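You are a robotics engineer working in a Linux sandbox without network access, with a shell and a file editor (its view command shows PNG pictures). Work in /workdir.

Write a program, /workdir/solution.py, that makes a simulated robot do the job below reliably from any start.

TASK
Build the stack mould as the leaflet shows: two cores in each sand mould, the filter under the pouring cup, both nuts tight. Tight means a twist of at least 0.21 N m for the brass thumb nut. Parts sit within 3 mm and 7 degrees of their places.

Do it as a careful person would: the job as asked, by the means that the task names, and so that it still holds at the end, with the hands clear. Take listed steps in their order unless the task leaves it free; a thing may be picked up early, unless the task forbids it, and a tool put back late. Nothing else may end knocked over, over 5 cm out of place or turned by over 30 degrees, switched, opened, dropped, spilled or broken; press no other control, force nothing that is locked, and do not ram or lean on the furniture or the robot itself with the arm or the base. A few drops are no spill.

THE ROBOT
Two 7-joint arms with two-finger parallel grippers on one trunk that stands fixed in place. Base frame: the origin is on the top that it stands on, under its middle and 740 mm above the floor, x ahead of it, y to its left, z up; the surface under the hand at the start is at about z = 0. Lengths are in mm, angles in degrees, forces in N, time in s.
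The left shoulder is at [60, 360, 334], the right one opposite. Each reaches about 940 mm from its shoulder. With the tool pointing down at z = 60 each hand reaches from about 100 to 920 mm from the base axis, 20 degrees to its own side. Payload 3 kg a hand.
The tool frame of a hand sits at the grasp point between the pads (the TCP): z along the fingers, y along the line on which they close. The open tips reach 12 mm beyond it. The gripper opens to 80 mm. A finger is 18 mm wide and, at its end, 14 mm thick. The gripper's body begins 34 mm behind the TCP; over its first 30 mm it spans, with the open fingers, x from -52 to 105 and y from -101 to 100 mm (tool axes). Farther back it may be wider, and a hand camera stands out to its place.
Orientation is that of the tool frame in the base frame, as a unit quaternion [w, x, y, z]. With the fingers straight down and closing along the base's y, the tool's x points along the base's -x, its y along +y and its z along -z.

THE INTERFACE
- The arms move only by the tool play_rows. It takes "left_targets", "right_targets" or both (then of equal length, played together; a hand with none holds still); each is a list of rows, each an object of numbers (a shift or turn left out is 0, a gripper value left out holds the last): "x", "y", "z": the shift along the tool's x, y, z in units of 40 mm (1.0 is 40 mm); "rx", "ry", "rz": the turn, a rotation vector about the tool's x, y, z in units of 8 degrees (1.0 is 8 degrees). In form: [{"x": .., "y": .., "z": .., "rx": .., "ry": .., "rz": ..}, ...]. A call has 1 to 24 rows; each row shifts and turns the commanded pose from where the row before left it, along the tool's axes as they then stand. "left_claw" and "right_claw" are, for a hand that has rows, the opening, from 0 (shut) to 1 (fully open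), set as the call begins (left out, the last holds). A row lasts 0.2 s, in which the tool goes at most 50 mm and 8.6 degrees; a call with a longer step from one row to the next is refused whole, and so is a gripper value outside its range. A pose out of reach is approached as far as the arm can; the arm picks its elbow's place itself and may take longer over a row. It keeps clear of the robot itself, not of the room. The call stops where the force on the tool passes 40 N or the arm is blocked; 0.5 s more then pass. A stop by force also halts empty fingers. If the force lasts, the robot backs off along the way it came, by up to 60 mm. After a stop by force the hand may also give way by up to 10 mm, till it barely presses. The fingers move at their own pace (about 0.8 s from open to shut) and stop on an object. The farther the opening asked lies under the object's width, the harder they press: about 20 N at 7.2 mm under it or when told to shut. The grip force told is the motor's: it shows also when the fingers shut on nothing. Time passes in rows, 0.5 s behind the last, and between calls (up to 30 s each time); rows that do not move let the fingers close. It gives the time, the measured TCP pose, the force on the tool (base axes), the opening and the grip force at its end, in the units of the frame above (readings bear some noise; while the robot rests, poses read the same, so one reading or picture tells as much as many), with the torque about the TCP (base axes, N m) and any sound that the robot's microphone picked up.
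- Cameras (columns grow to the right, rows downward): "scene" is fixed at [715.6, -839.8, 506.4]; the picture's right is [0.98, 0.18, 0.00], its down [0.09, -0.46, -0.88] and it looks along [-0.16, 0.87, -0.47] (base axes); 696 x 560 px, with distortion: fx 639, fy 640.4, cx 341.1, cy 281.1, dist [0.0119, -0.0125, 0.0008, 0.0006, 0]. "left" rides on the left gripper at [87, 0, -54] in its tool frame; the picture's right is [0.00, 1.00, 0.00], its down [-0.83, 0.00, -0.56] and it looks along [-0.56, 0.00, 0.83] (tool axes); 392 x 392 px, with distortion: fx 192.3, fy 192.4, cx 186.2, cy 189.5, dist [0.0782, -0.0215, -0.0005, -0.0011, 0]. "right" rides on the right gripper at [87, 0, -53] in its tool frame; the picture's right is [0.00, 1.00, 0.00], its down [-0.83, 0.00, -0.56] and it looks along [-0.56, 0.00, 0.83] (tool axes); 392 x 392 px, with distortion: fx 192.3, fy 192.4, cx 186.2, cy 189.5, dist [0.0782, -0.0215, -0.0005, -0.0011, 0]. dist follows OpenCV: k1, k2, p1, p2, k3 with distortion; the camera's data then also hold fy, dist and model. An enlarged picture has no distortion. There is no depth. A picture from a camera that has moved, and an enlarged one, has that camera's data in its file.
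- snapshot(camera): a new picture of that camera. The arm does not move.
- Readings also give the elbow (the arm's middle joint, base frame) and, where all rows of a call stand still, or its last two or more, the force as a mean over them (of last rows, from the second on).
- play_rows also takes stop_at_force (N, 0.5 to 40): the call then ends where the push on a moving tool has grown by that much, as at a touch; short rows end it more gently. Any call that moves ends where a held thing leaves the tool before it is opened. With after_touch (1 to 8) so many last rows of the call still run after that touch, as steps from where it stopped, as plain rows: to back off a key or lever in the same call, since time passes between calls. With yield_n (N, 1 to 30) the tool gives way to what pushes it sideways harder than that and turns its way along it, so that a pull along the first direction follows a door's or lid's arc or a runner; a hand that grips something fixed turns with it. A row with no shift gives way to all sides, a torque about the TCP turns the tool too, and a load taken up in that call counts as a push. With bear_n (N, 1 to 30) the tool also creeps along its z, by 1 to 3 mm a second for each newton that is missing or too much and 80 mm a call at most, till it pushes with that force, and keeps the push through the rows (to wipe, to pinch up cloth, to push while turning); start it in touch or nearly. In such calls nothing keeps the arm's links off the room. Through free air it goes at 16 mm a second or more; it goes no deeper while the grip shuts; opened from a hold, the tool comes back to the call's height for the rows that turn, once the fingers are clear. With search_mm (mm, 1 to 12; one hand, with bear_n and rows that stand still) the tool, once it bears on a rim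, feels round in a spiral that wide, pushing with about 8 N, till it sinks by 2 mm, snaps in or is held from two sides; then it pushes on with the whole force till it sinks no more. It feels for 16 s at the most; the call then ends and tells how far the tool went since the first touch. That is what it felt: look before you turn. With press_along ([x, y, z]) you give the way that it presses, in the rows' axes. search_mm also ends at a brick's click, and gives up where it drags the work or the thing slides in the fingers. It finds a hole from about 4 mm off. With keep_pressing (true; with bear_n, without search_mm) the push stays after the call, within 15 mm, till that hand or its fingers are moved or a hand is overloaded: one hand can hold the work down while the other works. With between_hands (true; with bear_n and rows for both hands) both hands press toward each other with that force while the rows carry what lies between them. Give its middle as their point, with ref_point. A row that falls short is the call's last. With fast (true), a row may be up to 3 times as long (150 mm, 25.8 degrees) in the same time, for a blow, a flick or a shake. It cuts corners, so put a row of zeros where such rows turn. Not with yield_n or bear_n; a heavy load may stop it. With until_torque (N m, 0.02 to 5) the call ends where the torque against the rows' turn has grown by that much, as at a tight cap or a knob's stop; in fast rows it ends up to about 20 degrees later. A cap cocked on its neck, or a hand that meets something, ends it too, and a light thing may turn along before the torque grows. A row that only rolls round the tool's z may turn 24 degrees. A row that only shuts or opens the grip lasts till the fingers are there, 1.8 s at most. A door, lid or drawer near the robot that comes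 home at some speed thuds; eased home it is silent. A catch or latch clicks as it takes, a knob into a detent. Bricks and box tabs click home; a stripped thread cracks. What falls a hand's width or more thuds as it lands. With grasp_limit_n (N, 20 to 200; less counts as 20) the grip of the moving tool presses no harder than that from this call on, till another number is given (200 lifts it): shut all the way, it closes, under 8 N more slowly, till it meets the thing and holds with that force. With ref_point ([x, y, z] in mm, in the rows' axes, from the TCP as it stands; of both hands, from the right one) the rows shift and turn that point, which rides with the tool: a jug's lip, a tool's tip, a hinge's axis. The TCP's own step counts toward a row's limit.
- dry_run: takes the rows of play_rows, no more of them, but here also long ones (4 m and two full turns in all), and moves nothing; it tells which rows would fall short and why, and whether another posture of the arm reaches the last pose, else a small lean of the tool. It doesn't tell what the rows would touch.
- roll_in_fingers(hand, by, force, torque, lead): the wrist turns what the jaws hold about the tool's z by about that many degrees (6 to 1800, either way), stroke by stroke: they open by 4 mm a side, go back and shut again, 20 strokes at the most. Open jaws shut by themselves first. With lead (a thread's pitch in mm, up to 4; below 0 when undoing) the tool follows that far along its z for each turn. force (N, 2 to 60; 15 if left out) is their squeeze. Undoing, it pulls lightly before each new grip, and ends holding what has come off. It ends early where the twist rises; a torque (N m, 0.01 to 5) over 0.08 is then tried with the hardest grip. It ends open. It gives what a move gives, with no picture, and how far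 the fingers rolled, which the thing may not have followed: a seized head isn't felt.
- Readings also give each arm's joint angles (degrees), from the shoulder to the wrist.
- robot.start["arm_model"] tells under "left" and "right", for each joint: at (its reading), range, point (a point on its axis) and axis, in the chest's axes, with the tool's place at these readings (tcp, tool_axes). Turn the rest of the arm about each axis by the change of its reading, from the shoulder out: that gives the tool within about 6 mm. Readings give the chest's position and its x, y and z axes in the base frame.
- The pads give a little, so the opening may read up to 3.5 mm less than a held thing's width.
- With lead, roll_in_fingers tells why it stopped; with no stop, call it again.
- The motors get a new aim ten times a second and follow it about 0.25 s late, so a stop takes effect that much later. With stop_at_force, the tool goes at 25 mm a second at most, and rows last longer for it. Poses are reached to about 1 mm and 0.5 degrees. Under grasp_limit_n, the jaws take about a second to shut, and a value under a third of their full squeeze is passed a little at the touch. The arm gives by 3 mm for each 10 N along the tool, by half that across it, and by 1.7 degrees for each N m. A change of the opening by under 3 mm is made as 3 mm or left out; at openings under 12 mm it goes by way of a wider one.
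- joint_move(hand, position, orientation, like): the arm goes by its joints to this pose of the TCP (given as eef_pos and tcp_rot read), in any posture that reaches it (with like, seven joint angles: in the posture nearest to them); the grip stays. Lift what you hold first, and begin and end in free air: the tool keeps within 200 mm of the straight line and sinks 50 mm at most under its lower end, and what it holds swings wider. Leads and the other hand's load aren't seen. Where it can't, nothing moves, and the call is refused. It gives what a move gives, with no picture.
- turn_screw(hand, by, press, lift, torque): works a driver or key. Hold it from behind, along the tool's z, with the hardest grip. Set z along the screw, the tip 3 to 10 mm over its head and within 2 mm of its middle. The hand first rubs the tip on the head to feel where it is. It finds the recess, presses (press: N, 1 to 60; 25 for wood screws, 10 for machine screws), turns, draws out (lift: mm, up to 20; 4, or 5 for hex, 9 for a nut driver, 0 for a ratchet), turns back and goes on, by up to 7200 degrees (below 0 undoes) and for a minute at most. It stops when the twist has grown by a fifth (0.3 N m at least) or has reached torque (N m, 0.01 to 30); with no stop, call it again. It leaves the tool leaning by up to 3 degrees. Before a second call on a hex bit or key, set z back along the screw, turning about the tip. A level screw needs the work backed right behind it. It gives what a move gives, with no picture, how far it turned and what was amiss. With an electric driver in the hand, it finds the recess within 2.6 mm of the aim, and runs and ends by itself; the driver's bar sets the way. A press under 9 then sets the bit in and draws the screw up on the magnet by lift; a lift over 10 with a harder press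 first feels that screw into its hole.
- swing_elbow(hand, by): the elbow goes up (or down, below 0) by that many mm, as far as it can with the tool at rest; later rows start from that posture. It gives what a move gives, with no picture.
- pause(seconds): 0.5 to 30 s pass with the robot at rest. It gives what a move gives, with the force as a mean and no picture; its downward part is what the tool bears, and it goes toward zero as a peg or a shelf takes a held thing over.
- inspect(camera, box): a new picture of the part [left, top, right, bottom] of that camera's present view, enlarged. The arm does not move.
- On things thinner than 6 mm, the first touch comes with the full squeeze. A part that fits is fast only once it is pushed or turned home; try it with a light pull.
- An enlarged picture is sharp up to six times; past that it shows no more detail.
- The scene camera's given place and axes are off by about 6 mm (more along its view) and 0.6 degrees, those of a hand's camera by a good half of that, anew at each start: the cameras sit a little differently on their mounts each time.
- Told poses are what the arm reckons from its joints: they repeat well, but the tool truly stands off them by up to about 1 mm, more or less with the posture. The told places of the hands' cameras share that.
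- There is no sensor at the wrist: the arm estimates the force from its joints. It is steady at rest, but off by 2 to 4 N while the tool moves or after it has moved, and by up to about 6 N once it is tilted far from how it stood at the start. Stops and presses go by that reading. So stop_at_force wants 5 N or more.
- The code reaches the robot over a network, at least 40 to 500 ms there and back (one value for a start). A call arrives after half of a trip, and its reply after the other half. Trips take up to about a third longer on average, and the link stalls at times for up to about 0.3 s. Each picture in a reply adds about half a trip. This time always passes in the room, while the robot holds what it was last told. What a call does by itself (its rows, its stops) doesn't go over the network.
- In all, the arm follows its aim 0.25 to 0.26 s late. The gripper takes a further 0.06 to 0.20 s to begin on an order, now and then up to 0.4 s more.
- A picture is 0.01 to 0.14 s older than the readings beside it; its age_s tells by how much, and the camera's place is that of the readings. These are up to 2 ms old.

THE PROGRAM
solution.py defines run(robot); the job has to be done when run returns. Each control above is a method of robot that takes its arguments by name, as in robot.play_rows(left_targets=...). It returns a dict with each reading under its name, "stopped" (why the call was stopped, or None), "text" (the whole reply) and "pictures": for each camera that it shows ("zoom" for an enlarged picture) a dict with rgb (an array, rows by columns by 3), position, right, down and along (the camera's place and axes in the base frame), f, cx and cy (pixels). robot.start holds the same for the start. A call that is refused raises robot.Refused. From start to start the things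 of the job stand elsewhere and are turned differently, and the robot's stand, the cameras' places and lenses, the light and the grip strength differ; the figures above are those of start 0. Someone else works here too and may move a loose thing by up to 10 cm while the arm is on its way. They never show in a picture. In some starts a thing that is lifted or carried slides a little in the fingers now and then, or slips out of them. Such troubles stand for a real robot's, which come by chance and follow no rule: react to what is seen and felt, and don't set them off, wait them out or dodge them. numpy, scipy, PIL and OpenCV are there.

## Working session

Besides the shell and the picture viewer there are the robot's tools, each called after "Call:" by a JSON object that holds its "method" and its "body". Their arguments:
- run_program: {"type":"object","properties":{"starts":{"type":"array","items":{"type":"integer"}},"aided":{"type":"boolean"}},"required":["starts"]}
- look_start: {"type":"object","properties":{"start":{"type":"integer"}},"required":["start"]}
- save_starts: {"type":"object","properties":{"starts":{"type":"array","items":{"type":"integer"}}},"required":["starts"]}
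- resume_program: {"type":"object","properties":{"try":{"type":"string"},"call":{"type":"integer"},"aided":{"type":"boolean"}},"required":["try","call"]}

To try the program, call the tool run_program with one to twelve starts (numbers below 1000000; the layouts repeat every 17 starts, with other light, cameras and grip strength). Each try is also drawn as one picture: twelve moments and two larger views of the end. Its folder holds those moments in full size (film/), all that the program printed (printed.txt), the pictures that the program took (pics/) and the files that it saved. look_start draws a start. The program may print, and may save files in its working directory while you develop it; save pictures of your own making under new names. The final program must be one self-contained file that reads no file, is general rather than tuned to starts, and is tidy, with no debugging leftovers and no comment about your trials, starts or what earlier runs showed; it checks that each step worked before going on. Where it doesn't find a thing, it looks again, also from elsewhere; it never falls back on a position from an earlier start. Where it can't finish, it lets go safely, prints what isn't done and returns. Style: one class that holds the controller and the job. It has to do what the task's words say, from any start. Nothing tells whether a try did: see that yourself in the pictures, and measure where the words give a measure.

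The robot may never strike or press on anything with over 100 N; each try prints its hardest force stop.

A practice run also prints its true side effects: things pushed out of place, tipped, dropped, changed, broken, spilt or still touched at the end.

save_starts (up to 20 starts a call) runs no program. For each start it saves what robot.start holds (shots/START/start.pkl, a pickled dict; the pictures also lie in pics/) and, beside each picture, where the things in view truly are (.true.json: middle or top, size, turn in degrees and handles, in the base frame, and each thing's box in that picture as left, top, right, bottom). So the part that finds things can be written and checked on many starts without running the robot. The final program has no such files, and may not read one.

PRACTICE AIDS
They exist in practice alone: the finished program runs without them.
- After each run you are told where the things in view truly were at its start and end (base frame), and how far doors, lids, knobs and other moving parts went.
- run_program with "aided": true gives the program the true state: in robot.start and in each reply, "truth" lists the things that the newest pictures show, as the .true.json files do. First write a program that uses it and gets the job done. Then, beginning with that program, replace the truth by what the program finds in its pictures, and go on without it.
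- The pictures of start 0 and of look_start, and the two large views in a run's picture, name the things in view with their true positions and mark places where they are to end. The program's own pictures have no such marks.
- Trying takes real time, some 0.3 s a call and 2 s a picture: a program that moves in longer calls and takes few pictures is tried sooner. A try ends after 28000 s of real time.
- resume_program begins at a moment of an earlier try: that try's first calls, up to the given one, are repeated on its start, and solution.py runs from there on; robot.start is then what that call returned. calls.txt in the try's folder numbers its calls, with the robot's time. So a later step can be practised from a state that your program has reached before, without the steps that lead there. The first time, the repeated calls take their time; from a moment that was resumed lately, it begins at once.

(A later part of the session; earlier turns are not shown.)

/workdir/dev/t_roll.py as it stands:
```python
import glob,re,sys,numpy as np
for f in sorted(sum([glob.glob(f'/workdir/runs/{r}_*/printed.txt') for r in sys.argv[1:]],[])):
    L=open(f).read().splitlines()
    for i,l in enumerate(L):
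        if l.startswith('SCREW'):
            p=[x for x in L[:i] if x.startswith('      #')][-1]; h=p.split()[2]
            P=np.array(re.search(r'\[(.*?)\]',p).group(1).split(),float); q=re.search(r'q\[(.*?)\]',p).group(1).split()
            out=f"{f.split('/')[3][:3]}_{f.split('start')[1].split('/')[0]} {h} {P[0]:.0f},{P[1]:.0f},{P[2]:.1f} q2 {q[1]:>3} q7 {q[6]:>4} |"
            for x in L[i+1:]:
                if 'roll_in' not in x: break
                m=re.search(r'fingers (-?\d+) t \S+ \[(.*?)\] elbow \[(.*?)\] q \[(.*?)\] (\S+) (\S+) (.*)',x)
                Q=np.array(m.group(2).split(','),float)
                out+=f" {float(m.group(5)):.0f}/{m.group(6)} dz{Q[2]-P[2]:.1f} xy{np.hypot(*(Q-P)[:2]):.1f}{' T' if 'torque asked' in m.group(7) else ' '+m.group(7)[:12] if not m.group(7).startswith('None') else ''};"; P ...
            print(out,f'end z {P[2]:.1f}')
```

```bash
cd /workdir && cat src/a_head.py && cat dev/mk.py && cat dev/trailer.py
```

```text
"""Builds the stack mould as the leaflet shows.

The hand cameras find the parts by colour and measure them by fitting their shapes to the edges in the
pictures. Each part is measured before it is gripped, in the fingers, and in its place. Grips are chosen by
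the room they leave the hand; a part that lies badly is first stood up on a free spot. Lengths are in mm,
angles in degrees, and poses are 4 x 4 matrices in the base frame.
"""
from functools import lru_cache
from itertools import product
from types import SimpleNamespace as Record

import cv2
import numpy as np
from numpy.linalg import inv, norm
from scipy import ndimage
from scipy.spatial.transform import Rotation

"""mk.py [final] | [exp=file] [resume=RUNDIR:CALL]"""
import sys,glob,pickle,base64
a=dict(x.split('=',1) if '=' in x else (x,1) for x in sys.argv[1:])
s=''.join(open(f).read() for f in sorted(glob.glob('/workdir/src/[a-z]_*.py')))
if 'final' not in a:
    s+=open('/workdir/dev/trailer.py').read()
    if 'exp' in a: s+=open(a['exp']).read()
    if 'resume' in a:
        R=[]
        for item in a['resume'].split(','):
            d,n=item.split(':'); S=pickle.load(open(f'/workdir/runs/{d}/states.pkl','rb'))
            t=[float(l.split()[1]) for l in open(f'/workdir/runs/{d}/calls.txt') if l.split()[0]==n][0]
            R.append((t,int(n),base64.b64encode(S[int(n)][1])))
        s+=f"\nRESUME={R!r}\n"
open('/workdir/solution.py','w').write(s); compile(s,'solution.py','exec'); print(len(s.splitlines()),'lines')


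# ======================= development trailer =======================
import pickle, time, zlib, base64, traceback, copy
np.set_printoptions(suppress=True, precision=2, linewidth=200)
LOG, VIEWS, STATES = [], [], {}
B = StackMouldBuilder
def _d(t): return f"{t.kind} {middle(t).round(1)} yaw {heading(t.pose[:3,0]):.1f} lean {lean(t.pose):.1f} s{t.score:.2f}"
def _p(h,p): return f"{p[:3,3].round(1)} tw {yaw_of(h,p)[1]:.0f} tilt {np.degrees(np.arcsin(p[2,0])):.0f} roll {np.degrees(np.arcsin(p[2,1])):.0f}"
class Proxy:
    def __init__(s, r, n=0): s.r=r; s.n=n; s.start=r.start; s.Refused=r.Refused; s.t=r.start.get('t',0); s.truth=[]
    def __getattr__(s, k):
        f=getattr(s.r,k)
        def g(**a):
            s.n+=1; out=f(**a); s.t=out.get('t',s.t)
            if k=='inspect': s.pic=out['pictures']['zoom']
            if out.get('truth'): s.truth=out['truth']
            if k in ('roll_in_fingers','swing_elbow','joint_move'):
                h=a['hand']; print('   ',k,round(a.get('by',0)),'t',out['t'],out[h+'_eef_pos'],'elbow',out[h+'_elbow'],'q',np.round(out[h+'_joint angles']).astype(int),out.get('fingers rolled'),out.get('strokes'),out['stopped'],out.get('sound') or '')
            if (k=='dry_run' and 'every row is in reach' not in out['text']): print('     ',k,out['text'][:330].replace('\n',' '))
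            return out
        return g
def wrap(name, after=None, before=None):
    f=getattr(B,name)
    def g(self,*a,**k):
        pre=before(self,*a,**k) if before else None
        try: out=f(self,*a,**k)
        except Mishap as e:
            if not hasattr(e,'said'): e.said=print(f'   !{name}: {e}')
            raise
        except (ValueError,IndexError,TypeError,KeyError,AttributeError,NameError,cv2.error) as e:
            print('BUG',traceback.format_exc()[-700:]); raise Mishap('bug')
        if after: after(self,out,pre,*a,**k)
        return out
    setattr(B,name,g)
def a_play(s,out,pre,poses,**o):
    h=s.hand; e=s.tool()[:3,3]-poses[-1][:3,3]; r=np.degrees(Rotation.from_matrix(s.tool()[:3,:3]@poses[-1][:3,:3].T).magnitude())
    print(f"      #{s.robot.n} t{s.robot.t:.0f} {h[0]} n{len(poses)} {s.tool()[:3,3].round(1)} e{e.round(1)} r{r:.1f} F{np.round(s.reply[h+'_contact_force'])} M{np.round(s.reply[h+'_moment'],2)} w{s.width()} g{s.reply[h+'_gripper_force']} q{np.round(s.reply[h+'_joint angles']).astype(int)} sag{arm_joints(h,s.tool()[None])[0][0,2]-s.reply[h+'_elbow'][2]:.0f}",(s.reply['stopped'] or '').replace('the force on the tool changed by as much as was asked','TOUCH').replace("; the commanded pose now lies on the row's line, as far along as the tool got",'')[:150], s.reply.get('sound') or '')
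wrap('play',a_play)
def a_zoom(s,v,pre,*a):
    v.id=len(VIEWS)
    VIEWS.append(dict(png=cv2.imencode('.png',s.robot.pic['rgb'])[1],f=v.f,tool=v.tool,centre=v.centre,mount=v.mount,correction=v.correction.copy(),width=s.width(),hand=s.hand,cast=s.cast.get(s.hand),held=copy.deepcopy(s.held and (s.held.kind,s.held.pose)),truth=s.robot.truth,n=s.robot.n))
wrap('zoom',a_zoom)
_fit=fit; LAST=[None]
def fit(thing,views,slack,span,others=(),calibrate=False):
    p0=thing.pose.copy(); out=_fit(thing,views,slack,span,others,calibrate); LAST[0]=out
    LOG.append((thing.kind,[getattr(v,'id',None) for v in views],p0,thing.pose.copy(),out,[(t.kind,t.pose) for t in others],bool(len(views) and np.allclose(views[0].tool,np.eye(4)))))
    return out
def tru(s,t):
    T=[x for x in s.robot.truth if t.kind in x['name'] or (t.kind=='tips' and 'base' in x['name'])]
    if not T: return ''
    x=min(T,key=lambda x:norm(middle(t)-x['centre'])); return f"| true {x['centre']} {x['yaw']} {x['tilt']}"
wrap('confirm',lambda s,o,pre,t,v:print(f'   confirm v{v[-1].id} {o}',_d(t),'moved',(middle(t)-pre).round(1),'sup',LAST[0].round(2),tru(s,t)),lambda s,t,v:middle(t))
wrap('study',lambda s,o,pre,t:print(f'   study v{len(VIEWS)-1} {o}',pre,'->',_d(t),tru(s,t)),lambda s,t:_d(t))
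def a_held(s,o,pre,v,*a):
    w=part(s.held.kind,v.tool@s.held.pose); print(f'   held v{v.id} turn {o:.1f} shift',(middle(s.held)-pre).round(2),'sup',LAST[0].round(2),_d(w),tru(s,w))
wrap('measure_held',a_held,lambda s,v,*a:middle(s.held))
wrap('measure_holder',lambda s,o,pre,st,v:print(f'   holder v{v[-1].id}',_d(s.holder(st)),'moved',(middle(s.holder(st))-pre).round(2),'sup',np.round([l[4].max() for l in LOG[-9:]],2)[[0,np.argmax([l[4].max() for l in LOG[-9:]])]],tru(s,s.holder(st))),lambda s,st,v:middle(s.holder(st)))
wrap('seated',lambda s,o,pre,st,t:print(f'   seated v{len(VIEWS)-1} {o}',_d(t),'off',(t.pose[:3,3]-s.goal(st)[:3,3]).round(1),'sup',LAST[0].round(2),tru(s,t)))
wrap('pass_ledge',lambda s,o,pre,st,p,l,r:print(f'   ledge {l} r{r} {o} h{s.height(st):.1f}'))
wrap('search',lambda s,o,pre,st:print(f'   search h{pre:.1f}->{s.height(st):.1f}',s.reply['stopped'][28:70] if s.reply['stopped'] else None),lambda s,st:s.height(st))
wrap('hover',lambda s,o,pre,st,p:o or print('   hover False'))
wrap('insert',lambda s,o,pre,st,p:print(f'   insert {o}'))
wrap('plan',lambda s,p,pre,*a:print('  PLAN',f'{time.process_time()-pre:.1f}s',p and f"{_d(p.thing)} {p.hand} final {p.final} w{p.width} c{p.cost:.1f} {_p(p.hand,p.pick)} -> {_p(p.hand,p.place)}"),lambda *a:time.process_time())
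wrap('calibrate',lambda s,o,pre,h:print('   calib',h,s.correction[h][:3,3].round(2),np.degrees(Rotation.from_matrix(s.correction[h][:3,:3]).as_rotvec()).round(2),LAST[0].round(2)))
def a_survey(s,o,pre):
    for t in s.stack+s.loose: print('    ',_d(t))
    print('  SURVEY missing',s.missing(),'t',s.robot.t)
wrap('survey',a_survey)
def snapshot(s,tag):
    s.old=0
    d={k:v for k,v in vars(s).items() if k not in('robot','reply','room') and not callable(v)}
    d=copy.deepcopy(d)
    for v in d['wide'].values(): v.image=np.zeros(v.image.shape,np.uint8)
    if d['past'] is not None: d['past']=np.clip(d['past'],-120,120).astype(np.int8)
    d['bench']=d['bench'].astype(np.int16)
    STATES[s.robot.n]=(tag,zlib.compress(pickle.dumps(d),1))
T0=time.time()
def b_attempt(s,st):
    print(f'STEP {22-len(s.steps)} {st.kind} {st.x} call {s.robot.n} t {s.robot.t:.0f} real {time.time()-T0:.0f}'); snapshot(s,st.kind)
wrap('attempt',None,b_attempt)
wrap('screw_down',None,lambda s,st,p:(print('SCREW call',s.robot.n),snapshot(s,'screw')))
def restore(robot,n,blob):
    s=B.__new__(B); vars(s).update(pickle.loads(zlib.decompress(base64.b64decode(blob))))
    s.robot,s.reply=Proxy(robot,n),robot.start; s.bench=np.float32(s.bench); s.past=np.float32(s.past)
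    for t in s.stack+s.loose+[s.held]*bool(s.held): t.solid=SHAPES[t.kind]; t.hidden=getattr(t,'hidden',False)
    s.update_room(); s.aim={h:s.tool(h) for h in SIDE}; s.tried=getattr(s,'tried',[]); s.origin=getattr(s,'origin',None); s.steps=leaflet()[21-len(s.steps)-getattr(s,'old',1)*(len(s.steps)>1):]
    s.recover=lambda:vars(s).pop('recover')
    first=[True]; old=s.survey
    def survey():
        if first: first.pop()
        else: old()
    s.survey=survey
    return s
def run(robot):
    s=restore(robot,*min(RESUME,key=lambda r:abs(r[0]-robot.start['t']))[1:]) if RESUME and robot.start['t']>5 else B(Proxy(robot))
    try: experiment(s)
    except BaseException: print(traceback.format_exc()[-900:])
    print(' '*2600+'END t',s.robot.t,'real',round(time.time()-T0),'left',len(s.steps),'surveys',s.surveys)
    pickle.dump((VIEWS,LOG),open('views.pkl','wb')); pickle.dump(STATES,open('states.pkl','wb'))
def experiment(s): s.build()
RESUME=None
```

```bash
cd /workdir && sed -n 285,505p src/f_job.py
```

```text
            size = len(self.wide[hand].image)
            stations.append([self.zoom(size * np.array(spot), 0.174 * size) for spot in product((0, 0.5, 1), (0, 0.48))])
        if hand not in self.cast:
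            self.cast[hand] = colour_cast(sum(stations, []))
        for view in sum(stations, []):
            view.labels = label(view, self.cast[hand])
        return stations

    def missing(self):
        """The kinds of which fewer are known, and well seen, than the leaflet needs."""
        need = [kind for kind, _, _ in {(step.kind, step.x, step.z) for step in leaflet()}]
        have = [t.kind for t in self.stack] + [t.kind for t in self.loose if t.studied or sure(t)]
        return [kind for kind in GRIPS if have.count(kind) < need.count(kind)]

    def shift_stack(self, thing, pose):
        """Gives one thing of the stack a new pose; the others go along."""
        shift = pose @ inv(thing.pose)
        for other in self.stack:
            other.pose = shift @ other.pose

    def find_base(self, stations, zone):
        """Looks for the base where it was last seen, then round that place and all over."""
        def tried(pose):
            base = part('base', pose)
            load = [part(t.kind, pose @ inv(self.stack[0].pose) @ t.pose) for t in self.stack[1:]]
            views = showing(base, sum(stations, []))
            fit(base, views, (0, 0, 5, 8, 8, 0), 9, load)
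            base.score, base.level = np.mean(sorted(fit(base, views, (0, 0, 3, 4, 4, 0), 4, load))[-2:] or 0), 0
            return base

        found = [tried(t.pose) for t in self.stack[:1]]
        if not found or found[0].score < 0.45:
            poses = [t.pose for views in stations for t in long_sightings(['base'], views, zone, [])]
            if len(self.stack) > 1:
                poses = [frame((x, y, 0)) @ self.stack[0].pose for x, y in product(range(-36, 37, 18), repeat=2)]
            found += map(tried, poses)
        base = max(found, key=lambda t: t.score + 0.05 * (t is found[0]), default=None)
        if base is None or base.score < 0.25:
            raise Mishap('the base is not found')
        self.stack = self.stack or [base]
        self.shift_stack(self.stack[0], base.pose)

    def take_stock(self, things, before):
        """Adds things to the loose parts. Doubtful ones, and those seen only before, are studied if their kind is short.

        One that lies where a grip has just failed counts as doubtful.
        """
        for k, thing in enumerate(things):
            if any(norm(pose[:3, 3] - middle(thing)) < 32 for pose in self.tried):
                thing.score = min(thing.score, 0.44)
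            same = [t for t in before if t.studied and t.kind in alike(thing.kind) and norm(middle(t) - middle(thing)) < 8]
            things[k] = same[0] if same and not sure(thing) else thing
        doubtful = sorted((t for t in things if not t.studied and not sure(t)), key=lambda t: -t.score)
        self.loose += things
        for thing in doubtful + [t for t in before if vacant(t, self.stack + self.loose)]:
            self.forget(thing)
            if set(alike(thing.kind)) & set(self.missing()):
                self.loose.append(thing)
                if not self.study(thing) or not vacant(thing, self.others(thing)):
                    self.forget(thing)

    def survey(self):
        """Finds all parts that are not yet in their places, and the first time what else stands on the bench."""
        stations = self.overview(self.hand) + self.overview('left' if self.hand == 'right' else 'right')
        self.surveys += 1
        if self.past is None:
            past = past_table(stations)
            self.stack, zone = [], (past < 12) & clear_of_robot()
            self.find_base(stations, zone)
            self.loose = [t for t in find_long_parts(stations, zone, self.stack) if t.score > 0.4]
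            self.bench = bench_heights(stations, past, self.stack + self.loose)
            for hand in sorted(SIDE, key=lambda hand: hand != self.hand):
                self.calibrate(hand)
            self.past, self.loose = past_table(stations), []
        zone = (self.past < 12) & clear_of_robot()
        self.find_base(stations, zone)
        slabs = find_long_parts(stations, zone, self.stack)
        plain = [t for t in slabs if t.score > 0.4]
        if len(self.stack) == 1 and not self.tried:
            self.bench = bench_heights(stations, self.past, self.stack + plain)
        before, self.loose = self.loose, plain
        rounds = find_round_parts(stations, zone & (self.bench < 50), BOARD_TOP, self.ground(), self.stack + plain)
        self.loose = []
        self.take_stock(slabs + rounds, before)
        hosts = [t for t in self.stack if t.kind in LONG]
        for host in [t for t in self.loose if t.kind in LONG] + hosts[:1] + hosts[1:][-1:]:
            if set(self.missing()) - set(LONG):
                floor = BASE_TOP if host.kind == 'base' else middle(host)[2] + HEIGHT[host.kind] / 2
                self.take_stock(find_round_parts(stations, footprint([host]), floor, self.ground(), self.stack + self.loose), [])
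        self.update_room()

    # Picking

    def plans(self, thing, goal, resort):
        """Ways to bring a thing straight to the goal; as a second resort, to move it to a better place; as a third, to push it."""
        self.update_room(thing)
        there = widened(draw_heights(self.bench, self.loose)) if thing.kind == 'mould' else self.room
        for hand in SIDE:
            if resort == 1:
                yield from direct_plans(hand, thing, goal, self.room, there, self.tried)
            elif resort == 2 and thing.kind not in LONG:
                yield from staging_plans(hand, thing, self.room, self.past, self.tried)
            elif resort == 2 and underside(thing) < PILE_TOP + 5:
                yield from sliding_plans(hand, thing, self.room, self.tried)
                yield from hauling_plans(hand, thing, self.room, self.past, self.tried)
            elif underside(thing) < BASE_TOP + 8:
                yield from pushing_plans(hand, thing, self.room, self.past, self.tried)

    def plan(self, step):
        """The best way that the arms can go for a step; a part on top of another, or tipped over by the stack, is taken first."""
        goal, under = self.goal(step), np.uint8(footprint(self.stack))
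        things = sorted((t for t in self.loose if t.kind == step.kind), key=lambda t: norm(middle(t) - goal[:3, 3]))
        urgent = [t for t in things if middle(t)[2] > BOARD_TOP + HEIGHT[t.kind] / 2 + 9
                  or height_at(cv2.dilate(under, disc(50 * int(abs(t.pose[2, 2]) < 0.7))), carry(t.pose, skin(t.kind))).any()]
        for group, resort in product((urgent, things), (1, 2, 3)):
            for thing in group:
                for plan in sorted(self.plans(thing, goal, resort), key=lambda plan: plan.cost)[:12]:
                    above = [raised(pose, max(240 - pose[2, 3], 50)) for pose in (plan.pick, plan.place)]
                    self.use(plan.hand)
                    if self.reachable([above[0], plan.pick, above[0], above[1], plan.place]):
                        thing.pose, plan.thing = plan.pose, thing
                        return plan
        raise Mishap(f'no {step.kind} is found that can be gripped')

    def confirm(self, thing, views):
        """Measures a thing anew where it is believed to be; tells whether it is there and lies as believed."""
        found, others = part(thing.kind, thing.pose), self.others(thing)
        if thing.kind in LONG:
            found.score = np.mean(fit(found, views, (3, 3, 3, 4, 4, 2), 5, others))
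        elif abs(thing.pose[2, 2]) > 0.9999:
            found = recognise(thing.kind, middle(thing), views, underside(thing), others)
        else:
            found.score = np.mean(fit(found, views, (3, 3, 3, 2, 2, 1), 2.5, others))
        if found.score < 0.45 or found.pose[:3, 2] @ thing.pose[:3, 2] < 0.9:
            return False
        thing.pose = found.pose if thing.kind in LONG else frame(found.pose[:3, 3], turned_to(thing.pose, found.pose[:3, 2]))
        return True

    def reach_for(self, plan):
        """Brings the open fingers round the plan's thing, measuring it on the way down; tells whether it was there.

        A thing that is hidden from above is taken where it was just seen from the sides.
        """
        thing, grip, views = plan.thing, inv(plan.thing.pose) @ plan.pick, []
        clear = corners(thing)[:, 2].max() - carry(plan.pick, hand_points(plan.opening)[0])[:, 2].min() + 8
        self.update_room()
        self.travel(raised(plan.pick, clear + 45), plan.opening)
        for height in (clear, 0.6 * clear):
            view = self.look(corners(thing), 15)
            if in_sight(thing, view, self.others(thing)) and self.confirm(thing, views + [view]):
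                views.append(view)
            elif not views and not thing.hidden:
                return False
            if self.lower(raised(thing.pose @ grip, height), 5):
                raise Mishap(f'something is in the way over the {thing.kind}')
        plan.pick = thing.pose @ grip
        if self.lower(plan.pick, 3) and self.tool()[2, 3] > plan.pick[2, 3] + 2.5:
            raise Mishap(f'something is in the way beside the {thing.kind}')
        return True

    def grasp(self, plan):
        """Closes the fingers on the plan's thing."""
        thing = plan.thing
        self.forget(thing)
        self.update_room()
        self.held = part(thing.kind, inv(plan.pick) @ thing.pose)
        self.held.width, self.held.opening = plan.width, plan.opening
        if not height_at(footprint(self.stack), middle(thing)):
            self.origin = thing.pose
        self.play([self.tool()], grasp_limit_n=GRIPS[thing.kind].squeeze)
        if self.width() > plan.width + 2.5:
            self.release()
            raise Mishap(f'the {thing.kind} sits wrongly in the fingers')
        self.held.pose[[0, 2], 3] = (inv(self.tool()) @ thing.pose)[[0, 2], 3]

    def measure_held(self, view, guided=False):
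        """Finds how the held part sits in the fingers; returns the angle by which it has turned there.

        Of a part that the rods guide, only a turn between the pads and a slide along them count.
        """
        seen = Record(**{**vars(view), 'tool': np.eye(4), 'screens': [], 'gripper': Record(solid=view.gripper.solid, pose=np.eye(4))})
        held, long = self.held, self.held.kind in LONG
        tries = [part(held.kind, held.pose)]
        near = [part(t.kind, inv(view.tool) @ t.pose) for t in self.stack if t.kind in ('base', HOLDER.get(held.kind))]
        tries[0].score = fit(tries[0], [seen], (2, 4, 1, 2, 1, 2) if long else (0.5, 3, 0.5, 1.2, 0.3, 1.2), 4, near)[0]
        if tries[0].score < 0.6:
            for tilt, slide in product((-20, -13, -6, 0, 6, 13, 20), (0, 5)):
                tries.append(part(held.kind, frame((0, 0, slide + 5)) @ pitch(tilt) @ frame((0, 0, -5)) @ held.pose))
                tries[-1].score = fit(tries[-1], [seen], (1 + 3 * long, 5, 1, 4, 0.6 + long, 4), 5, near)[0] - 0.08
        best = max(tries, key=lambda t: t.score)
        if best.score < 0.35:
            raise Mishap(f'the {held.kind} is not seen in the fingers')
        if guided:
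            tip = Rotation.from_matrix(best.pose[:3, :3] @ held.pose[:3, :3].T).as_rotvec() * (0, 1, 0)
            best.pose = frame(np.where((1, 0, 1), best.pose[:3, 3], held.pose[:3, 3]), turn(tip) @ held.pose[:3, :3])
        change, held.pose = np.degrees(np.arccos(np.clip(best.pose[:3, 2] @ held.pose[:3, 2], -1, 1))), best.pose
        return change

    def held_corners(self):
        return carry(self.tool(), corners(self.held))

    def release(self):
        """Opens the fingers and draws the hand up; returns the part as it was left."""
        thing, self.opening[self.hand], self.held = part(self.held.kind, self.tool() @ self.held.pose), self.held.opening, None
        self.play([self.tool()])
        self.move(raised(self.tool(), 35), 12, 1)
        return thing

    def set_down(self, place):
        """Puts the held part on the bench, about where a tool pose leaves it."""
        self.travel(raised(place, 30))
        kind, before = self.held.kind, self.held.pose
        try:
            self.measure_held(self.look(self.held_corners()))
        except Mishap:
            self.held.pose = before
        ground = height_at(self.bench, carry(place, middle(self.held)))
        gap = 0 if kind in LONG else underside(part(kind, place @ self.held.pose)) - ground
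        if not self.lower(raised(place, 5 - gap), 5):
            self.lower(raised(place, -1.5 - gap), 1.5, 5)
        thing = self.release()
```

```bash
cd /workdir && cat src/e_plan.py
```

```text
# -------------------------------------------------------------------------------------------- planning

SIDE = {'right': -1, 'left': 1}
SHOULDER = {hand: np.array([60, 360 * side, 334]) for hand, side in SIDE.items()}
UPPER_ARM, FOREARM, WRIST_BACK, WRIST_OFFSET, NEAREST = 327, 393, 207, 88, 215
BOWL = 62 * np.array([axes[:, 2] for axes in axis_turns() if axes[2, 2] < 0.01])
DOWN = frame(axes=np.diag([-1.0, 1, -1]))
MARGINS, HAUL_LIFT, PUSH_GAP = (1, 3, 5, 7, 11, 17), 25, 10

# How each kind is held: the width between the pads, their opening round it, and the squeeze. For long parts also
# where the wall of a hollow can be pinched, and how thick it is. For round parts how far down the finger tips may
# go in its place, the height of its waist, and how far it may lean and still settle upright.
GRIPS = {
    'mould': Record(width=58, opening=68, squeeze=200, hollow=37, wall=12.4),
    'cover': Record(width=56, opening=70, squeeze=200, hollow=0, wall=15.4),
    'plate': Record(width=56, opening=70, squeeze=200, hollow=0, wall=7.5),
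    'core': Record(width=16, opening=28, squeeze=20, floor=15.5, waist=16, lean=20),
    'filter': Record(width=30, opening=43, squeeze=20, floor=8, waist=11, lean=35),
    'collar': Record(width=22, opening=34, squeeze=20, floor=2, waist=8, lean=35),
    'nut': Record(width=29, opening=42, squeeze=20, floor=3, waist=11, lean=30),
    'cup': Record(width=56, opening=70, squeeze=20, floor=38, waist=46, lean=15),
}


@lru_cache
def hand_points(opening):
    """Points on the faces of the fingers and on those of the rest of the hand, in the tool frame."""
    solid, fingers, body = hand_shape(opening, True), [], []
    for box in solid.boxes:
        group, step = (fingers, 4) if box[5] > -30 else (body, 8)
        group += product(*[np.linspace(a, b, int((b - a) / step) + 2) for a, b in box.reshape(3, 2)])
    (_, z0, z1, radius, _), = solid.cones
    body += [(radius * np.cos(a), radius * np.sin(a), z) for a in np.radians(range(0, 360, 10)) for z in np.arange(z1, z0, -12)]
    return [np.float32(points[distance(solid, points) > -0.5]) for points in (np.array(fingers), np.array(body))]


def skin(kind):
    """Points all over a part, in its own frame."""
    hull = np.vstack(SHAPES[kind].hulls)
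    return np.float32(list(product(*[np.linspace(a, b, int((b - a) / 15) + 2) for a, b in zip(hull.min(axis=0), hull.max(axis=0))])))


def yaw_of(hand, poses):
    """The tool's turn about the vertical, and how far that is from the middle of the wrist's range."""
    neutral = heading((poses[..., :3, 3] - SHOULDER[hand]).T) - 45 * SIDE[hand]
    twist = (heading(poses[..., :3, 1].T) - 90 - neutral + 180) % 360 - 180
    return neutral + twist, twist


def arm_joints(hand, poses, swivel=0):
    """For tool poses, with the elbow up or swivelled from there: the elbow, the wrist, and the way from the tool's axis to the wrist."""
    along, shoulder, swivel = poses[:, :3, 2], SHOULDER[hand], np.radians(swivel)
    back, elbow = poses[:, :3, 3] - WRIST_BACK * along, shoulder + (0, 0, 200)
    wrist = back
    for _ in range(3):
        offset = unit(np.cross(along, np.cross(elbow - wrist, along)))
        wrist = back + WRIST_OFFSET * offset
        span, way = norm(wrist - shoulder, axis=1, keepdims=True), unit(wrist - shoulder)
        foot = np.clip((span ** 2 + UPPER_ARM ** 2 - FOREARM ** 2) / (2 * span), -UPPER_ARM, UPPER_ARM)
        up = unit((0, 0, 1) - way * way[:, 2:])
        elbow = shoulder + foot * way + np.sqrt(UPPER_ARM ** 2 - foot ** 2) * (np.cos(swivel) * up + np.sin(swivel) * np.cross(way, up))
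    return elbow, wrist, offset


def forearm(hand, poses, swivel):
    """Points on the underside of the forearm, which bulges inward at the wrist, as the elbow swivels either way."""
    balls = []
    for angle in (-swivel, 0, swivel):
        elbow, wrist, offset = arm_joints(hand, poses, angle)
        upward, inward = unit(elbow - wrist), -SIDE[hand] * np.cross(poses[:, :3, 2], offset)
        balls += [wrist - 25 * offset] + [wrist + a * upward + b * inward for a, b in ((0, 80), (70, 70), (140, 40), (210, 0))]
    return np.float32(np.concatenate([ball[:, None] + BOWL for ball in balls], axis=1))


def strain(hand, poses):
    """How hard each tool pose is for the arm (inf: too hard)."""
    elbow, wrist, offset = arm_joints(hand, poses)
    along, out = poses[:, :3, 2], wrist - SHOULDER[hand]
    roll = np.degrees(np.arctan2(-(offset * poses[:, :3, 1]).sum(axis=1), (offset * poses[:, :3, 0]).sum(axis=1)))
    twist = np.maximum(np.abs(yaw_of(hand, poses)[1]), np.abs((180 - roll + 45 * SIDE[hand]) % 360 - 180))
    askew = np.degrees(np.arccos(np.clip((np.cross(along, offset) * unit(np.cross(elbow - wrist, out))).sum(axis=1), -1, 1)))
    span, across = norm(out, axis=1), np.maximum(-poses[:, 1, 3] * SIDE[hand], 0)
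    near = np.minimum(norm(out[:, :2], axis=1), norm(wrist[:, :2], axis=1) + 60)
    strains = (twist / 140) ** 4 + (askew / 60) ** 2 + np.exp((span - 705) / 12) + np.exp((255 - near) / 25) + (across / 120) ** 2
    return np.where((twist > 150) | (askew > 85) | (span > 714) | (near < NEAREST) | (across > 300), np.inf, strains)


def clear_of_robot():
    """Map of the places that lie far enough from the trunk and the shoulders for a hand to get there."""
    cells = np.moveaxis(np.indices(MAP_SIZE), 0, 2) + MAP_CORNER
    return np.all([norm(cells - place[:2] + (40, 0), axis=2) > 122 for place in (np.zeros(2), *SHOULDER.values())], axis=0)


def widened(heights):
    """A map of heights, widened by each of the MARGINS."""
    maps = [heights]
    for radius in np.diff([0, *MARGINS]):
        maps.append(cv2.dilate(maps[-1], disc(int(radius))))
    return maps[1:]


def lack(heights, poses, points):
    """How far each pose has to rise for its points to be over a map of heights."""
    points = points @ np.float32(poses[:, :3, :3].transpose(0, 2, 1)) + np.float32(poses[:, None, :3, 3])
    return (height_at(heights, points) - points[..., 2]).max(axis=1)


def lift_needed(hand, poses, opening, room, level, swivel=12):
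    """How far each tool pose has to rise to keep the margin of a level; the fingers may come nearer."""
    (fingers, body), arm = hand_points(opening), forearm(hand, poses, swivel)
    rest = np.maximum(lack(room[level], poses, body), (height_at(room[max(level, 3)], arm) - arm[..., 2]).max(axis=1))
    return np.maximum(rest + MARGINS[level], lack(room[max(level - 1, 0)], poses, fingers) + 0.5)


def cost(hand, poses, opening, room):
    """How bad each tool pose is, by the arm's strain, the hand's slant and the room round it; inf rules it out."""
    slant, roll = np.degrees(np.arccos(np.clip(-poses[:, 2, 2], -1, 1))), np.abs(poses[:, 2, 1])
    costs = np.where((slant < 56) & (roll < 0.35), strain(hand, poses) + (slant / 45) ** 2 + (roll / 0.2) ** 2, np.inf)
    live, margins = np.flatnonzero(np.isfinite(costs)), np.full(len(poses), 1e-9)
    for level in range(1, len(MARGINS)):
        if len(live):
            live = live[lift_needed(hand, poses[live], opening, room, level) <= 0]
            margins[live] = MARGINS[level]
    return np.where(margins > 1, costs + 12 / margins, np.inf)


def between(hand, start, goal, step, swing=8.0):
    """Tool poses from start to goal, at most step mm and swing degrees apart, turning the way the wrist allows."""
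    yaws = [yaw_of(hand, pose)[0] for pose in (start, goal)]
    first, last = [(spin(-yaw) @ pose)[:3, :3] for yaw, pose in zip(yaws, (start, goal))]
    tip, shift = Rotation.from_matrix(last @ first.T).as_rotvec(), goal[:3, 3] - start[:3, 3]
    count = 1 + int(max(norm(shift) / step, norm(np.degrees(tip) + [0, 0, yaws[1] - yaws[0]]) / swing))
    return [frame(start[:3, 3] + k * shift, spin(np.interp(k, (0, 1), yaws))[:3, :3] @ turn(k * tip) @ first)
            for k in np.arange(1, count + 1) / count]


def rows_through(poses):
    """The rows of play_rows that lead from the first pose through the others."""
    steps = [inv(a) @ b for a, b in zip(poses, poses[1:])]
    return [dict(zip(('x', 'y', 'z', 'rx', 'ry', 'rz'),
                     map(float, [*s[:3, 3] / 40, *np.degrees(Rotation.from_matrix(s[:3, :3]).as_rotvec()) / 8]))) for s in steps]


def pinch(height, tilt):
    """The tool's pose in a part's frame, when the pads meet it at this height and lean by tilt."""
    return frame((0, 0, height)) @ pitch(tilt) @ DOWN @ frame((0, 0, -5))


def pinch_down_to(floor, tilt):
    """The same, when the finger tips reach down to this height."""
    return pinch(floor + 7 * np.cos(np.radians(tilt)) + 9 * abs(np.sin(np.radians(tilt))), tilt)


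def placing_grips(kind):
    """Tool poses in a part's frame with which it can be put in its place, each with a cost of its own."""
    if kind == 'mould':
        return [(frame((-8, 1.8 * side, 29.5)) @ rolled(-12 * side) @ DOWN, 0) for side in (-1, 1)]
    if kind in LONG:
        height, offsets, least = (20, (0, 20, -20), 0) if kind == 'cover' else (13.5, (0, 25, -25, 50, -50, 62, -62), -15)
        return [(frame((x, 0, height + 0.12 * abs(tilt))) @ pitch(tilt) @ DOWN, abs(x) / 40 + abs(tilt) / 30)
                for x, tilt in product(offsets, (-15, 0, 10, 20, 30)) if tilt >= least]
    return [(pinch_down_to(GRIPS[kind].floor, tilt), 0) for tilt in ([0] if kind == 'nut' else [-24, -16, -8, 0, 7, 14, 21, 28, 36, 45])]


def turned(pose, grip, kind):
    """The tool poses that a grip gives on a part, one for each way that the part can be turned and look the same."""
    return np.array([pose @ spin(yaw) @ grip for yaw in range(0, 360, 180 if kind in LONG else 6)])


def either_end(thing):
    """A part's pose and, if it may go either way up, the same pose reversed."""
    reverse = thing.pose @ frame((0, 0, HEIGHT[thing.kind])) @ pitch(180)
    return [thing.pose, reverse] if thing.kind in SYMMETRIC else [thing.pose]


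def shunned(poses, tried):
    """Extra cost of tool poses for being like ones that were tried in vain."""
    return sum(3 * np.exp(-norm((poses - pose)[:, :3] * (2, 2, 2, 0.04), axis=(1, 2)) ** 2) for pose in tried)


def direct_plans(hand, thing, goal, room, goal_room, tried):
    """Ways to take a part straight to the goal, each with the part's pose and the tool's poses there and at the goal."""
    hold = GRIPS[thing.kind]
    for pose, (grip, extra) in product(either_end(thing), placing_grips(thing.kind)):
        picks, places = turned(pose, grip, thing.kind), turned(goal, grip, thing.kind)
        costs = (cost(hand, picks, hold.opening, room) + shunned(picks, tried))[:, None] + extra
        if np.isfinite(costs).any():
            costs = costs + cost(hand, places, hold.opening, goal_room) + shunned(places, tried)
            costs += np.abs(yaw_of(hand, picks)[0][:, None] - yaw_of(hand, places)[0]) / 250
            for i, j in zip(*np.unravel_index(np.argsort(costs, axis=None)[:2], costs.shape)):
                if np.isfinite(costs[i, j]):
                    yield Record(cost=costs[i, j], hand=hand, pose=pose, pick=picks[i], place=places[j], final=True,
                                 width=hold.width, opening=hold.opening)


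def gripping_cost(hand, kind, poses, room):
    """For each pose of a long part, the cost of the best grip with which it can be put in its place."""
    return np.min([cost(hand, poses @ spin(yaw) @ grip, GRIPS[kind].opening, room) + extra
                   for (grip, extra), yaw in product(placing_grips(kind), (0, 180))], axis=0)


def blocked(thing, motions, heights):
    """Which motions would take a part farther into a map of heights than it seems to be already."""
    body = skin(thing.kind) * np.float32((0.97, 0.9, 1))
    return lack(heights, motions @ thing.pose, body) > np.clip(lack(heights, thing.pose[None], body)[0], 0, 40) + 3


def dragging_plans(hand, thing, picks, width, paths, later, room, tried):
    """For each pick, the best of several paths (of motions in the base frame) to take a part along; of width 0, it is pushed."""
    opening = width + 12 if width else 1
    for pick in picks[np.isfinite(cost(hand, picks, opening, room))] if len(paths) else ():
        costs = cost(hand, np.r_[[pick], np.vstack(paths) @ pick], opening, room)
        costs = costs[0] + shunned(pick[None], tried) + costs[1:].reshape(len(paths), -1).max(axis=1) + later
        if np.isfinite(costs.min()):
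            path = paths[costs.argmin()]
            yield Record(cost=costs.min(), hand=hand, pose=thing.pose, pick=pick, place=path[-1] @ pick, path=path,
                         final=False, width=width, opening=opening)


def sliding_plans(hand, thing, room, tried):
    """Ways to draw a long part, pinched by the wall of a hollow, to where there is room to grip it."""
    kind, hold = thing.kind, GRIPS[thing.kind]
    ways = np.array(list(product(range(-60, 61, 30), range(-60, 61, 10), [0]))) @ thing.pose[:3, :3].T * (1, 1, 0)
    free = ~np.any([blocked(thing, np.array([frame(k * way) for way in ways]), room[0]) for k in (0.33, 0.67, 1)], axis=0)
    borne = height_at(room[0], middle(thing) + 1.3 * ways) >= height_at(room[0], middle(thing))
    ways = ways[free & borne & (norm(ways, axis=1) > 1)]
    paths = np.reshape([frame(way + (0, 0, 1)) for way in ways], (-1, 1, 4, 4))
    later = gripping_cost(hand, kind, paths[:, 0] @ thing.pose, room) + norm(ways, axis=1) / 30
    picks = [turned(thing.pose, frame((x, side * (28 - hold.wall / 2), HEIGHT[kind] + 8)) @ pitch(tilt) @ DOWN, kind)
             for x, side, tilt in product({-hold.hollow, hold.hollow}, (-1, 1), (0, 12))]
    yield from dragging_plans(hand, thing, np.vstack(picks), hold.wall, paths, later, room, tried)


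def hauling_plans(hand, thing, room, past, tried):
    """Ways to lift one end of a long part, pull it along and swing it round the other end, to where there is room to grip it."""
    kind, obstacles = thing.kind, room[0] * (room[0] > BOARD_TOP)
    for end in (-1, 1):
        heel, ahead = carry(thing.pose, (-85 * end, 0, 0)), unit(end * thing.pose[:3, 0] * (1, 1, 0))
        tip_up = frame(heel, turn(np.cross(ahead, (0, 0, HAUL_LIFT / 160)))) @ frame(-heel)
        paths, later = [], []
        for pull, swing in product((0, 40, 80, 120), range(-75, 76, 15)):
            path = np.array([frame(heel + a * pull * ahead) @ spin(b * swing) @ frame(-heel)
                             for a, b in ((0, 0), (0.5, 0), (1, 0), (1, 0.33), (1, 0.67), (1, 1))])
            rest = frame((*carry(path[-1], middle(thing))[:2], 0)) @ spin(heading(ahead) + swing)
            if not blocked(thing, path @ tip_up, obstacles).any() and height_at(past, carry(rest, skin(kind))).max() < 0:
                paths.append(raised(path, HAUL_LIFT))
                rest = raised(rest, lack(room[0], rest[None], skin(kind))[0])
                later.append(gripping_cost(hand, kind, rest[None], room)[0] + pull / 30 + abs(swing) / 15 + rest[2, 3] / 10)
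        level = frame(middle(thing), turned_to(thing.pose, np.cross(thing.pose[:3, 0], np.cross((0, 0, 1), thing.pose[:3, 0]))))
        picks = [pose @ frame((end * x, 0, -HEIGHT[kind] / 2)) @ spin(yaw) @ pinch_down_to(floor, tilt)
                 for pose, x, floor, yaw, tilt in product((level, frame(middle(thing), thing.pose[:3, :3])), (66, 78, 87),
                                                          (1.5, HEIGHT[kind] / 3), (0, 180), (-15, 0, 15, 30, 45))]
        yield from dragging_plans(hand, thing, np.array(picks), 56, np.array(paths), np.array(later), room, tried)


def pushing_plans(hand, thing, room, past, tried):
    """Ways to push a part with the shut fingers, away from all that is tall; a long one by the middle of a side."""
    kind, centre, lengths = thing.kind, middle(thing), np.arange(20, 121, 20)
    clearance = np.minimum(cv2.distanceTransform(np.uint8(room[0] < 45), cv2.DIST_L2, 3), 130)
    for bearing in heading(thing.pose[:3, 0]) + np.arange(0, 360, 90 if kind in LONG else 15):
        ahead = spin(bearing)[:3, 0]
        motions = np.array([frame(length * ahead) for length in lengths])
        ends = centre + motions[:, :3, 3]
        free = ~np.logical_or.accumulate(blocked(thing, motions, room[0]) | (height_at(past, ends + 60 * ahead) > -20))
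        later = 50 - height_at(clearance, ends) / 6 - lengths / 40
        if kind in LONG:
            later = np.minimum(later, gripping_cost(hand, kind, motions @ thing.pose, room) + 10 + lengths / 30)
        paths = np.array([[frame(share * (length + PUSH_GAP) * ahead) for share in (0.25, 0.5, 0.75, 1)] for length in lengths])
        spot = centre - (((centre - corners(thing)) @ ahead).max() + PUSH_GAP + 14) * ahead
        picks = np.array([frame(spot) @ spin(bearing + yaw) @ pinch_down_to(0, tilt)
                          for yaw, tilt in product(range(0, 360, 90), (-22, -11, 0, 15, 30, 45))])
        drops = np.minimum(-lack(room[1], picks, hand_points(1)[0]) - 2, 0.35 * HEIGHT[kind])
        picks[:, 2, 3] -= drops
        yield from dragging_plans(hand, thing, picks[drops > -4.5], 0, paths[free], later[free], room, tried)


def free_spots(hand, near, room, past):
    """Some flat, free places on the bench within easy reach, near a given one."""
    low, high = cv2.erode(room[-1], np.ones((25, 25))), cv2.dilate(room[-1], np.ones((25, 25)))
    flat = (high == low) & (high <= BOARD_TOP) & (cv2.erode(room[0], np.ones((51, 51))) == high) & (past < -70)
    places = 40 * np.argwhere(flat[::40, ::40]) + MAP_CORNER
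    out = norm(places - SHOULDER[hand][:2], axis=1)
    places = places[(out > 330) & (out < 680) & (places[:, 0] > 200) & (np.abs(places[:, 1] - SHOULDER[hand][1]) < 380)]
    places = places[np.argsort(norm(places - near[:2], axis=1))][:24:3]
    return np.c_[places, height_at(high, places)]


def resting_poses(hand, kind, grip, opening, places, room, tried):
    """The best tool pose to set down a round part held with a grip on one of the places, with its cost.

    The part is to settle upright; failing that, it is laid on its side, or else on its head, to be taken anew.
    """
    best, grip = (np.inf, None), spin(90 - heading(grip[:3, int(abs(grip[2, 1]) < 0.7)])) @ grip
    for tilt in [t for t in (0, 8, -8, 14, -14, 20, -20, 28, -28, 35, -35) if abs(t) <= GRIPS[kind].lean] + [90, -90, 105, -105, 180]:
        lying = raised(pitch(tilt), -underside(part(kind, pitch(tilt))))
        if (lying @ grip)[2, 2] < -0.55 and len(places):
            lying = raised(lying, np.clip(lack(np.zeros(MAP_SIZE, np.uint8), (lying @ grip)[None], hand_points(0)[0])[0] + 1, 0, 3))
            poses = np.array([frame(place) @ spin(yaw) @ lying @ grip for place in places for yaw in range(0, 360, 30)])
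            costs = cost(hand, poses, opening, room) + shunned(poses, tried) + min(2.5 * (tilt / GRIPS[kind].lean) ** 2, abs(tilt) / 6)
            best = min(best, (costs.min(), poses[costs.argmin()]), key=lambda option: option[0])
    return best


def staging_plans(hand, thing, room, past, tried):
    """Ways to move a round part that lies badly to a free place; one on its side may also be taken by its ends."""
    kind, hold, places = thing.kind, GRIPS[thing.kind], free_spots(hand, middle(thing), room, past)
    grips = [(pose, pinch(hold.waist, tilt) @ frame((x, 0, 0)), hold.width)
             for pose, x in product(either_end(thing), (0, -5, 5)) for tilt in range(-180, 180, 12 if x else 4)]
    grips += [(thing.pose, frame((0, 0, HEIGHT[kind] / 2)) @ rolled(side) @ frame((x, 0, -5)), HEIGHT[kind])
              for side, x in product((-90, 90), (-5, 0, 5))]
    for pose, grip, width in grips:
        picks, opening = turned(pose, grip, kind), hold.opening - hold.width + width
        picks = picks[(picks[:, 2, 2] < -0.55) & (np.abs(picks[:, 2, 1]) < 0.35)]
        if len(picks):
            lifts = np.clip(lack(room[2], picks, hand_points(opening)[0]) + 1.2, 0, 6)
            picks[:, 2, 3] += lifts
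            aside = abs((inv(grip) @ (0, 0, hold.waist, 1))[0])
            costs = cost(hand, picks, opening, room) + lifts / 8 + aside / 2.5 + shunned(picks, tried)
            if np.isfinite(costs.min()):
                pick = picks[costs.argmin()]
                extra, place = resting_poses(hand, kind, inv(pose) @ pick, opening, places, room, tried)
                if np.isfinite(extra):
                    yield Record(cost=costs.min() + extra, hand=hand, pose=pose, pick=pick, place=place, final=False,
                                 width=width, opening=opening)
```

```bash
cd /workdir && python dev/t_roll.py 043 | cut -c1-260
```

```text
043_136 l 459,-28,195.7 q2  12 q7   -6 | 1050/7 dz-3.2 xy0.2; 900/6 dz-2.2 xy1.1; 149/3 dz-1.0 xy0.5 T; end z 189.3
043_136 l 487,119,195.5 q2   3 q7  -22 | 1000/7 dz-4.2 xy0.2; 900/6 dz-2.6 xy0.1; 223/4 dz-0.6 xy0.1 T; end z 188.1
043_136 r 460,-28,187.8 q2   8 q7  -45 | 38/2 dz0.5 xy0.7 T; end z 188.3
043_137 l 458,12,195.4 q2   9 q7  -45 | 1010/7 dz-2.2 xy1.3; 900/6 dz-2.2 xy0.4; 420/7 dz0.4 xy2.2; 393/5 dz0.5 xy2.6 T; -200/2 dz0.1 xy1.4; 170/3 dz-0.7 xy1.2 T; -200/3 dz0.5 xy0.4; 184/3 dz-1.3 xy0.2 T; end z 190.5
043_137 l 371,135,195.9 q2 -15 q7  -52 | 980/6 dz-3.4 xy0.1; 900/6 dz-3.7 xy0.2; 230/4 dz-0.8 xy0.4 T; end z 188.0
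043_137 l 458,12,188.8 q2   9 q7  -41 | 309/7 dz-1.2 xy1.2 T; end z 187.6
043_138 l 470,21,196.7 q2   8 q7  -18 | 1010/7 dz-4.2 xy0.4; 900/6 dz-3.0 xy0.5; 149/3 dz-0.5 xy1.0 T; end z 189.0
043_138 l 422,163,195.6 q2 -14 q7   16 | 1050/7 dz-5.0 xy0.7; 900/6 dz-3.9 xy0.6; 149/3 dz-1.0 xy0.8 T; end z 185.7
043_138 l 470,21,187.7 q2   9 q7  -42 | 21/2 dz-0.3 xy0.1 T; end z 187.4
043_140 l 472,51,195.2 q2   6 q7   31 | 1060/7 dz-4.2 xy0.5; 900/6 dz-3.4 xy0.3; 126/3 dz0.2 xy0.4 T; end z 187.8
043_140 l 602,125,195.8 q2  17 q7  -29 | 1030/7 dz-5.0 xy0.5; 900/6 dz-3.7 xy0.3; 150/3 dz-0.6 xy0.3 T; end z 186.5
043_140 l 472,51,189.0 q2   8 q7  -42 | 11/2 dz-0.1 xy0.6 T; end z 188.9
043_141 l 546,1,195.8 q2  20 q7  -97 | 950/6 dz-3.9 xy1.3; 900/6 dz-1.9 xy0.2; 267/4 dz-1.1 xy0.4 T; end z 188.9
043_141 l 426,92,196.0 q2  -4 q7  -59 | 960/6 dz-5.5 xy0.2; 671/5 dz-5.1 xy1.8 the force on; 400/4 dz-1.7 xy7.5; end z 183.7
043_141 r 550,-6,188.8 q2  21 q7  -41 | 129/3 dz-1.0 xy1.7 T; end z 187.8
043_143 l 525,50,197.4 q2  19 q7   42 | 1090/7 dz-4.6 xy0.7; 900/6 dz-3.9 xy0.0; 125/4 dz-0.6 xy0.6 T; end z 188.3
043_143 l 379,82,196.7 q2 -10 q7  -32 | 1000/7 dz-4.9 xy0.3; 900/6 dz-2.9 xy1.4; 223/4 dz-0.8 xy1.2 T; end z 188.1
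043_143 l 526,50,188.7 q2  13 q7  -42 | 100/3 dz-0.3 xy0.2 T; end z 188.4
043_144 l 505,45,195.2 q2  11 q7   12 | 1040/7 dz-4.3 xy1.2; 910/6 dz-3.3 xy0.4; 149/3 dz-0.3 xy0.3 T; end z 187.3
043_144 l 355,60,196.1 q2  -9 q7  -21 | 1010/7 dz-4.4 xy0.8; 890/6 dz-2.5 xy0.2; 184/4 dz-1.0 xy0.5 T; end z 188.2
043_144 l 504,44,188.1 q2  11 q7  -40 | 143/3 dz-0.1 xy0.8 T; end z 188.0
043_145 l 533,93,198.4 q2  10 q7   -2 | 1030/7 dz-4.0 xy1.5; 900/6 dz-3.3 xy0.4; 326/4 dz-1.6 xy0.4 T; end z 189.5
043_145 l 395,153,195.1 q2 -13 q7  -24 | 1040/7 dz-5.3 xy1.1; 900/6 dz-4.1 xy0.5; 149/3 dz-1.0 xy0.5 T; end z 184.7
043_145 l 533,93,189.0 q2  12 q7  -48 | 11/2 dz-0.6 xy1.7 T; end z 188.4
043_146 l 435,19,195.5 q2   5 q7   27 | 1050/7 dz-4.5 xy0.3; 900/6 dz-4.0 xy0.1; 149/3 dz-0.6 xy0.3 T; end z 186.4
043_146 l 434,169,195.9 q2  -9 q7  -34 | 990/7 dz-3.1 xy0.1; 900/6 dz-2.7 xy0.1; 184/4 dz-0.5 xy0.3 T; end z 189.6
043_146 l 435,18,188.0 q2   6 q7  -46 | 38/2 dz0.1 xy0.9 T; end z 188.1
043_149 l 592,87,195.7 q2  22 q7  -28 | 1020/7 dz-3.8 xy0.6; 900/6 dz-2.9 xy0.3; 149/3 dz-0.7 xy0.2 T; end z 188.3
043_149 l 464,164,203.5 q2  -5 q7  -33 | 990/7 dz-9.0 xy1.2; 900/6 dz-3.2 xy0.8; 332/4 dz-1.2 xy0.6 T; end z 190.1
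043_149 l 592,88,188.5 q2  19 q7  -44 | 307/4 dz-0.3 xy0.4 T; end z 188.2
043_151 l 461,32,195.4 q2   8 q7  -15 | 1040/7 dz-4.2 xy0.6; 900/6 dz-3.4 xy0.3; 149/3 dz-0.7 xy0.8 T; end z 187.1
043_151 l 607,64,195.1 q2  24 q7   36 | 1090/7 dz-5.4 xy0.3; 890/6 dz-3.0 xy0.2; 86/3 dz-0.8 xy0.2 T; end z 185.9
043_151 l 462,32,188.2 q2   8 q7  -41 | 21/2 dz-0.1 xy1.0 T; end z 188.1
```

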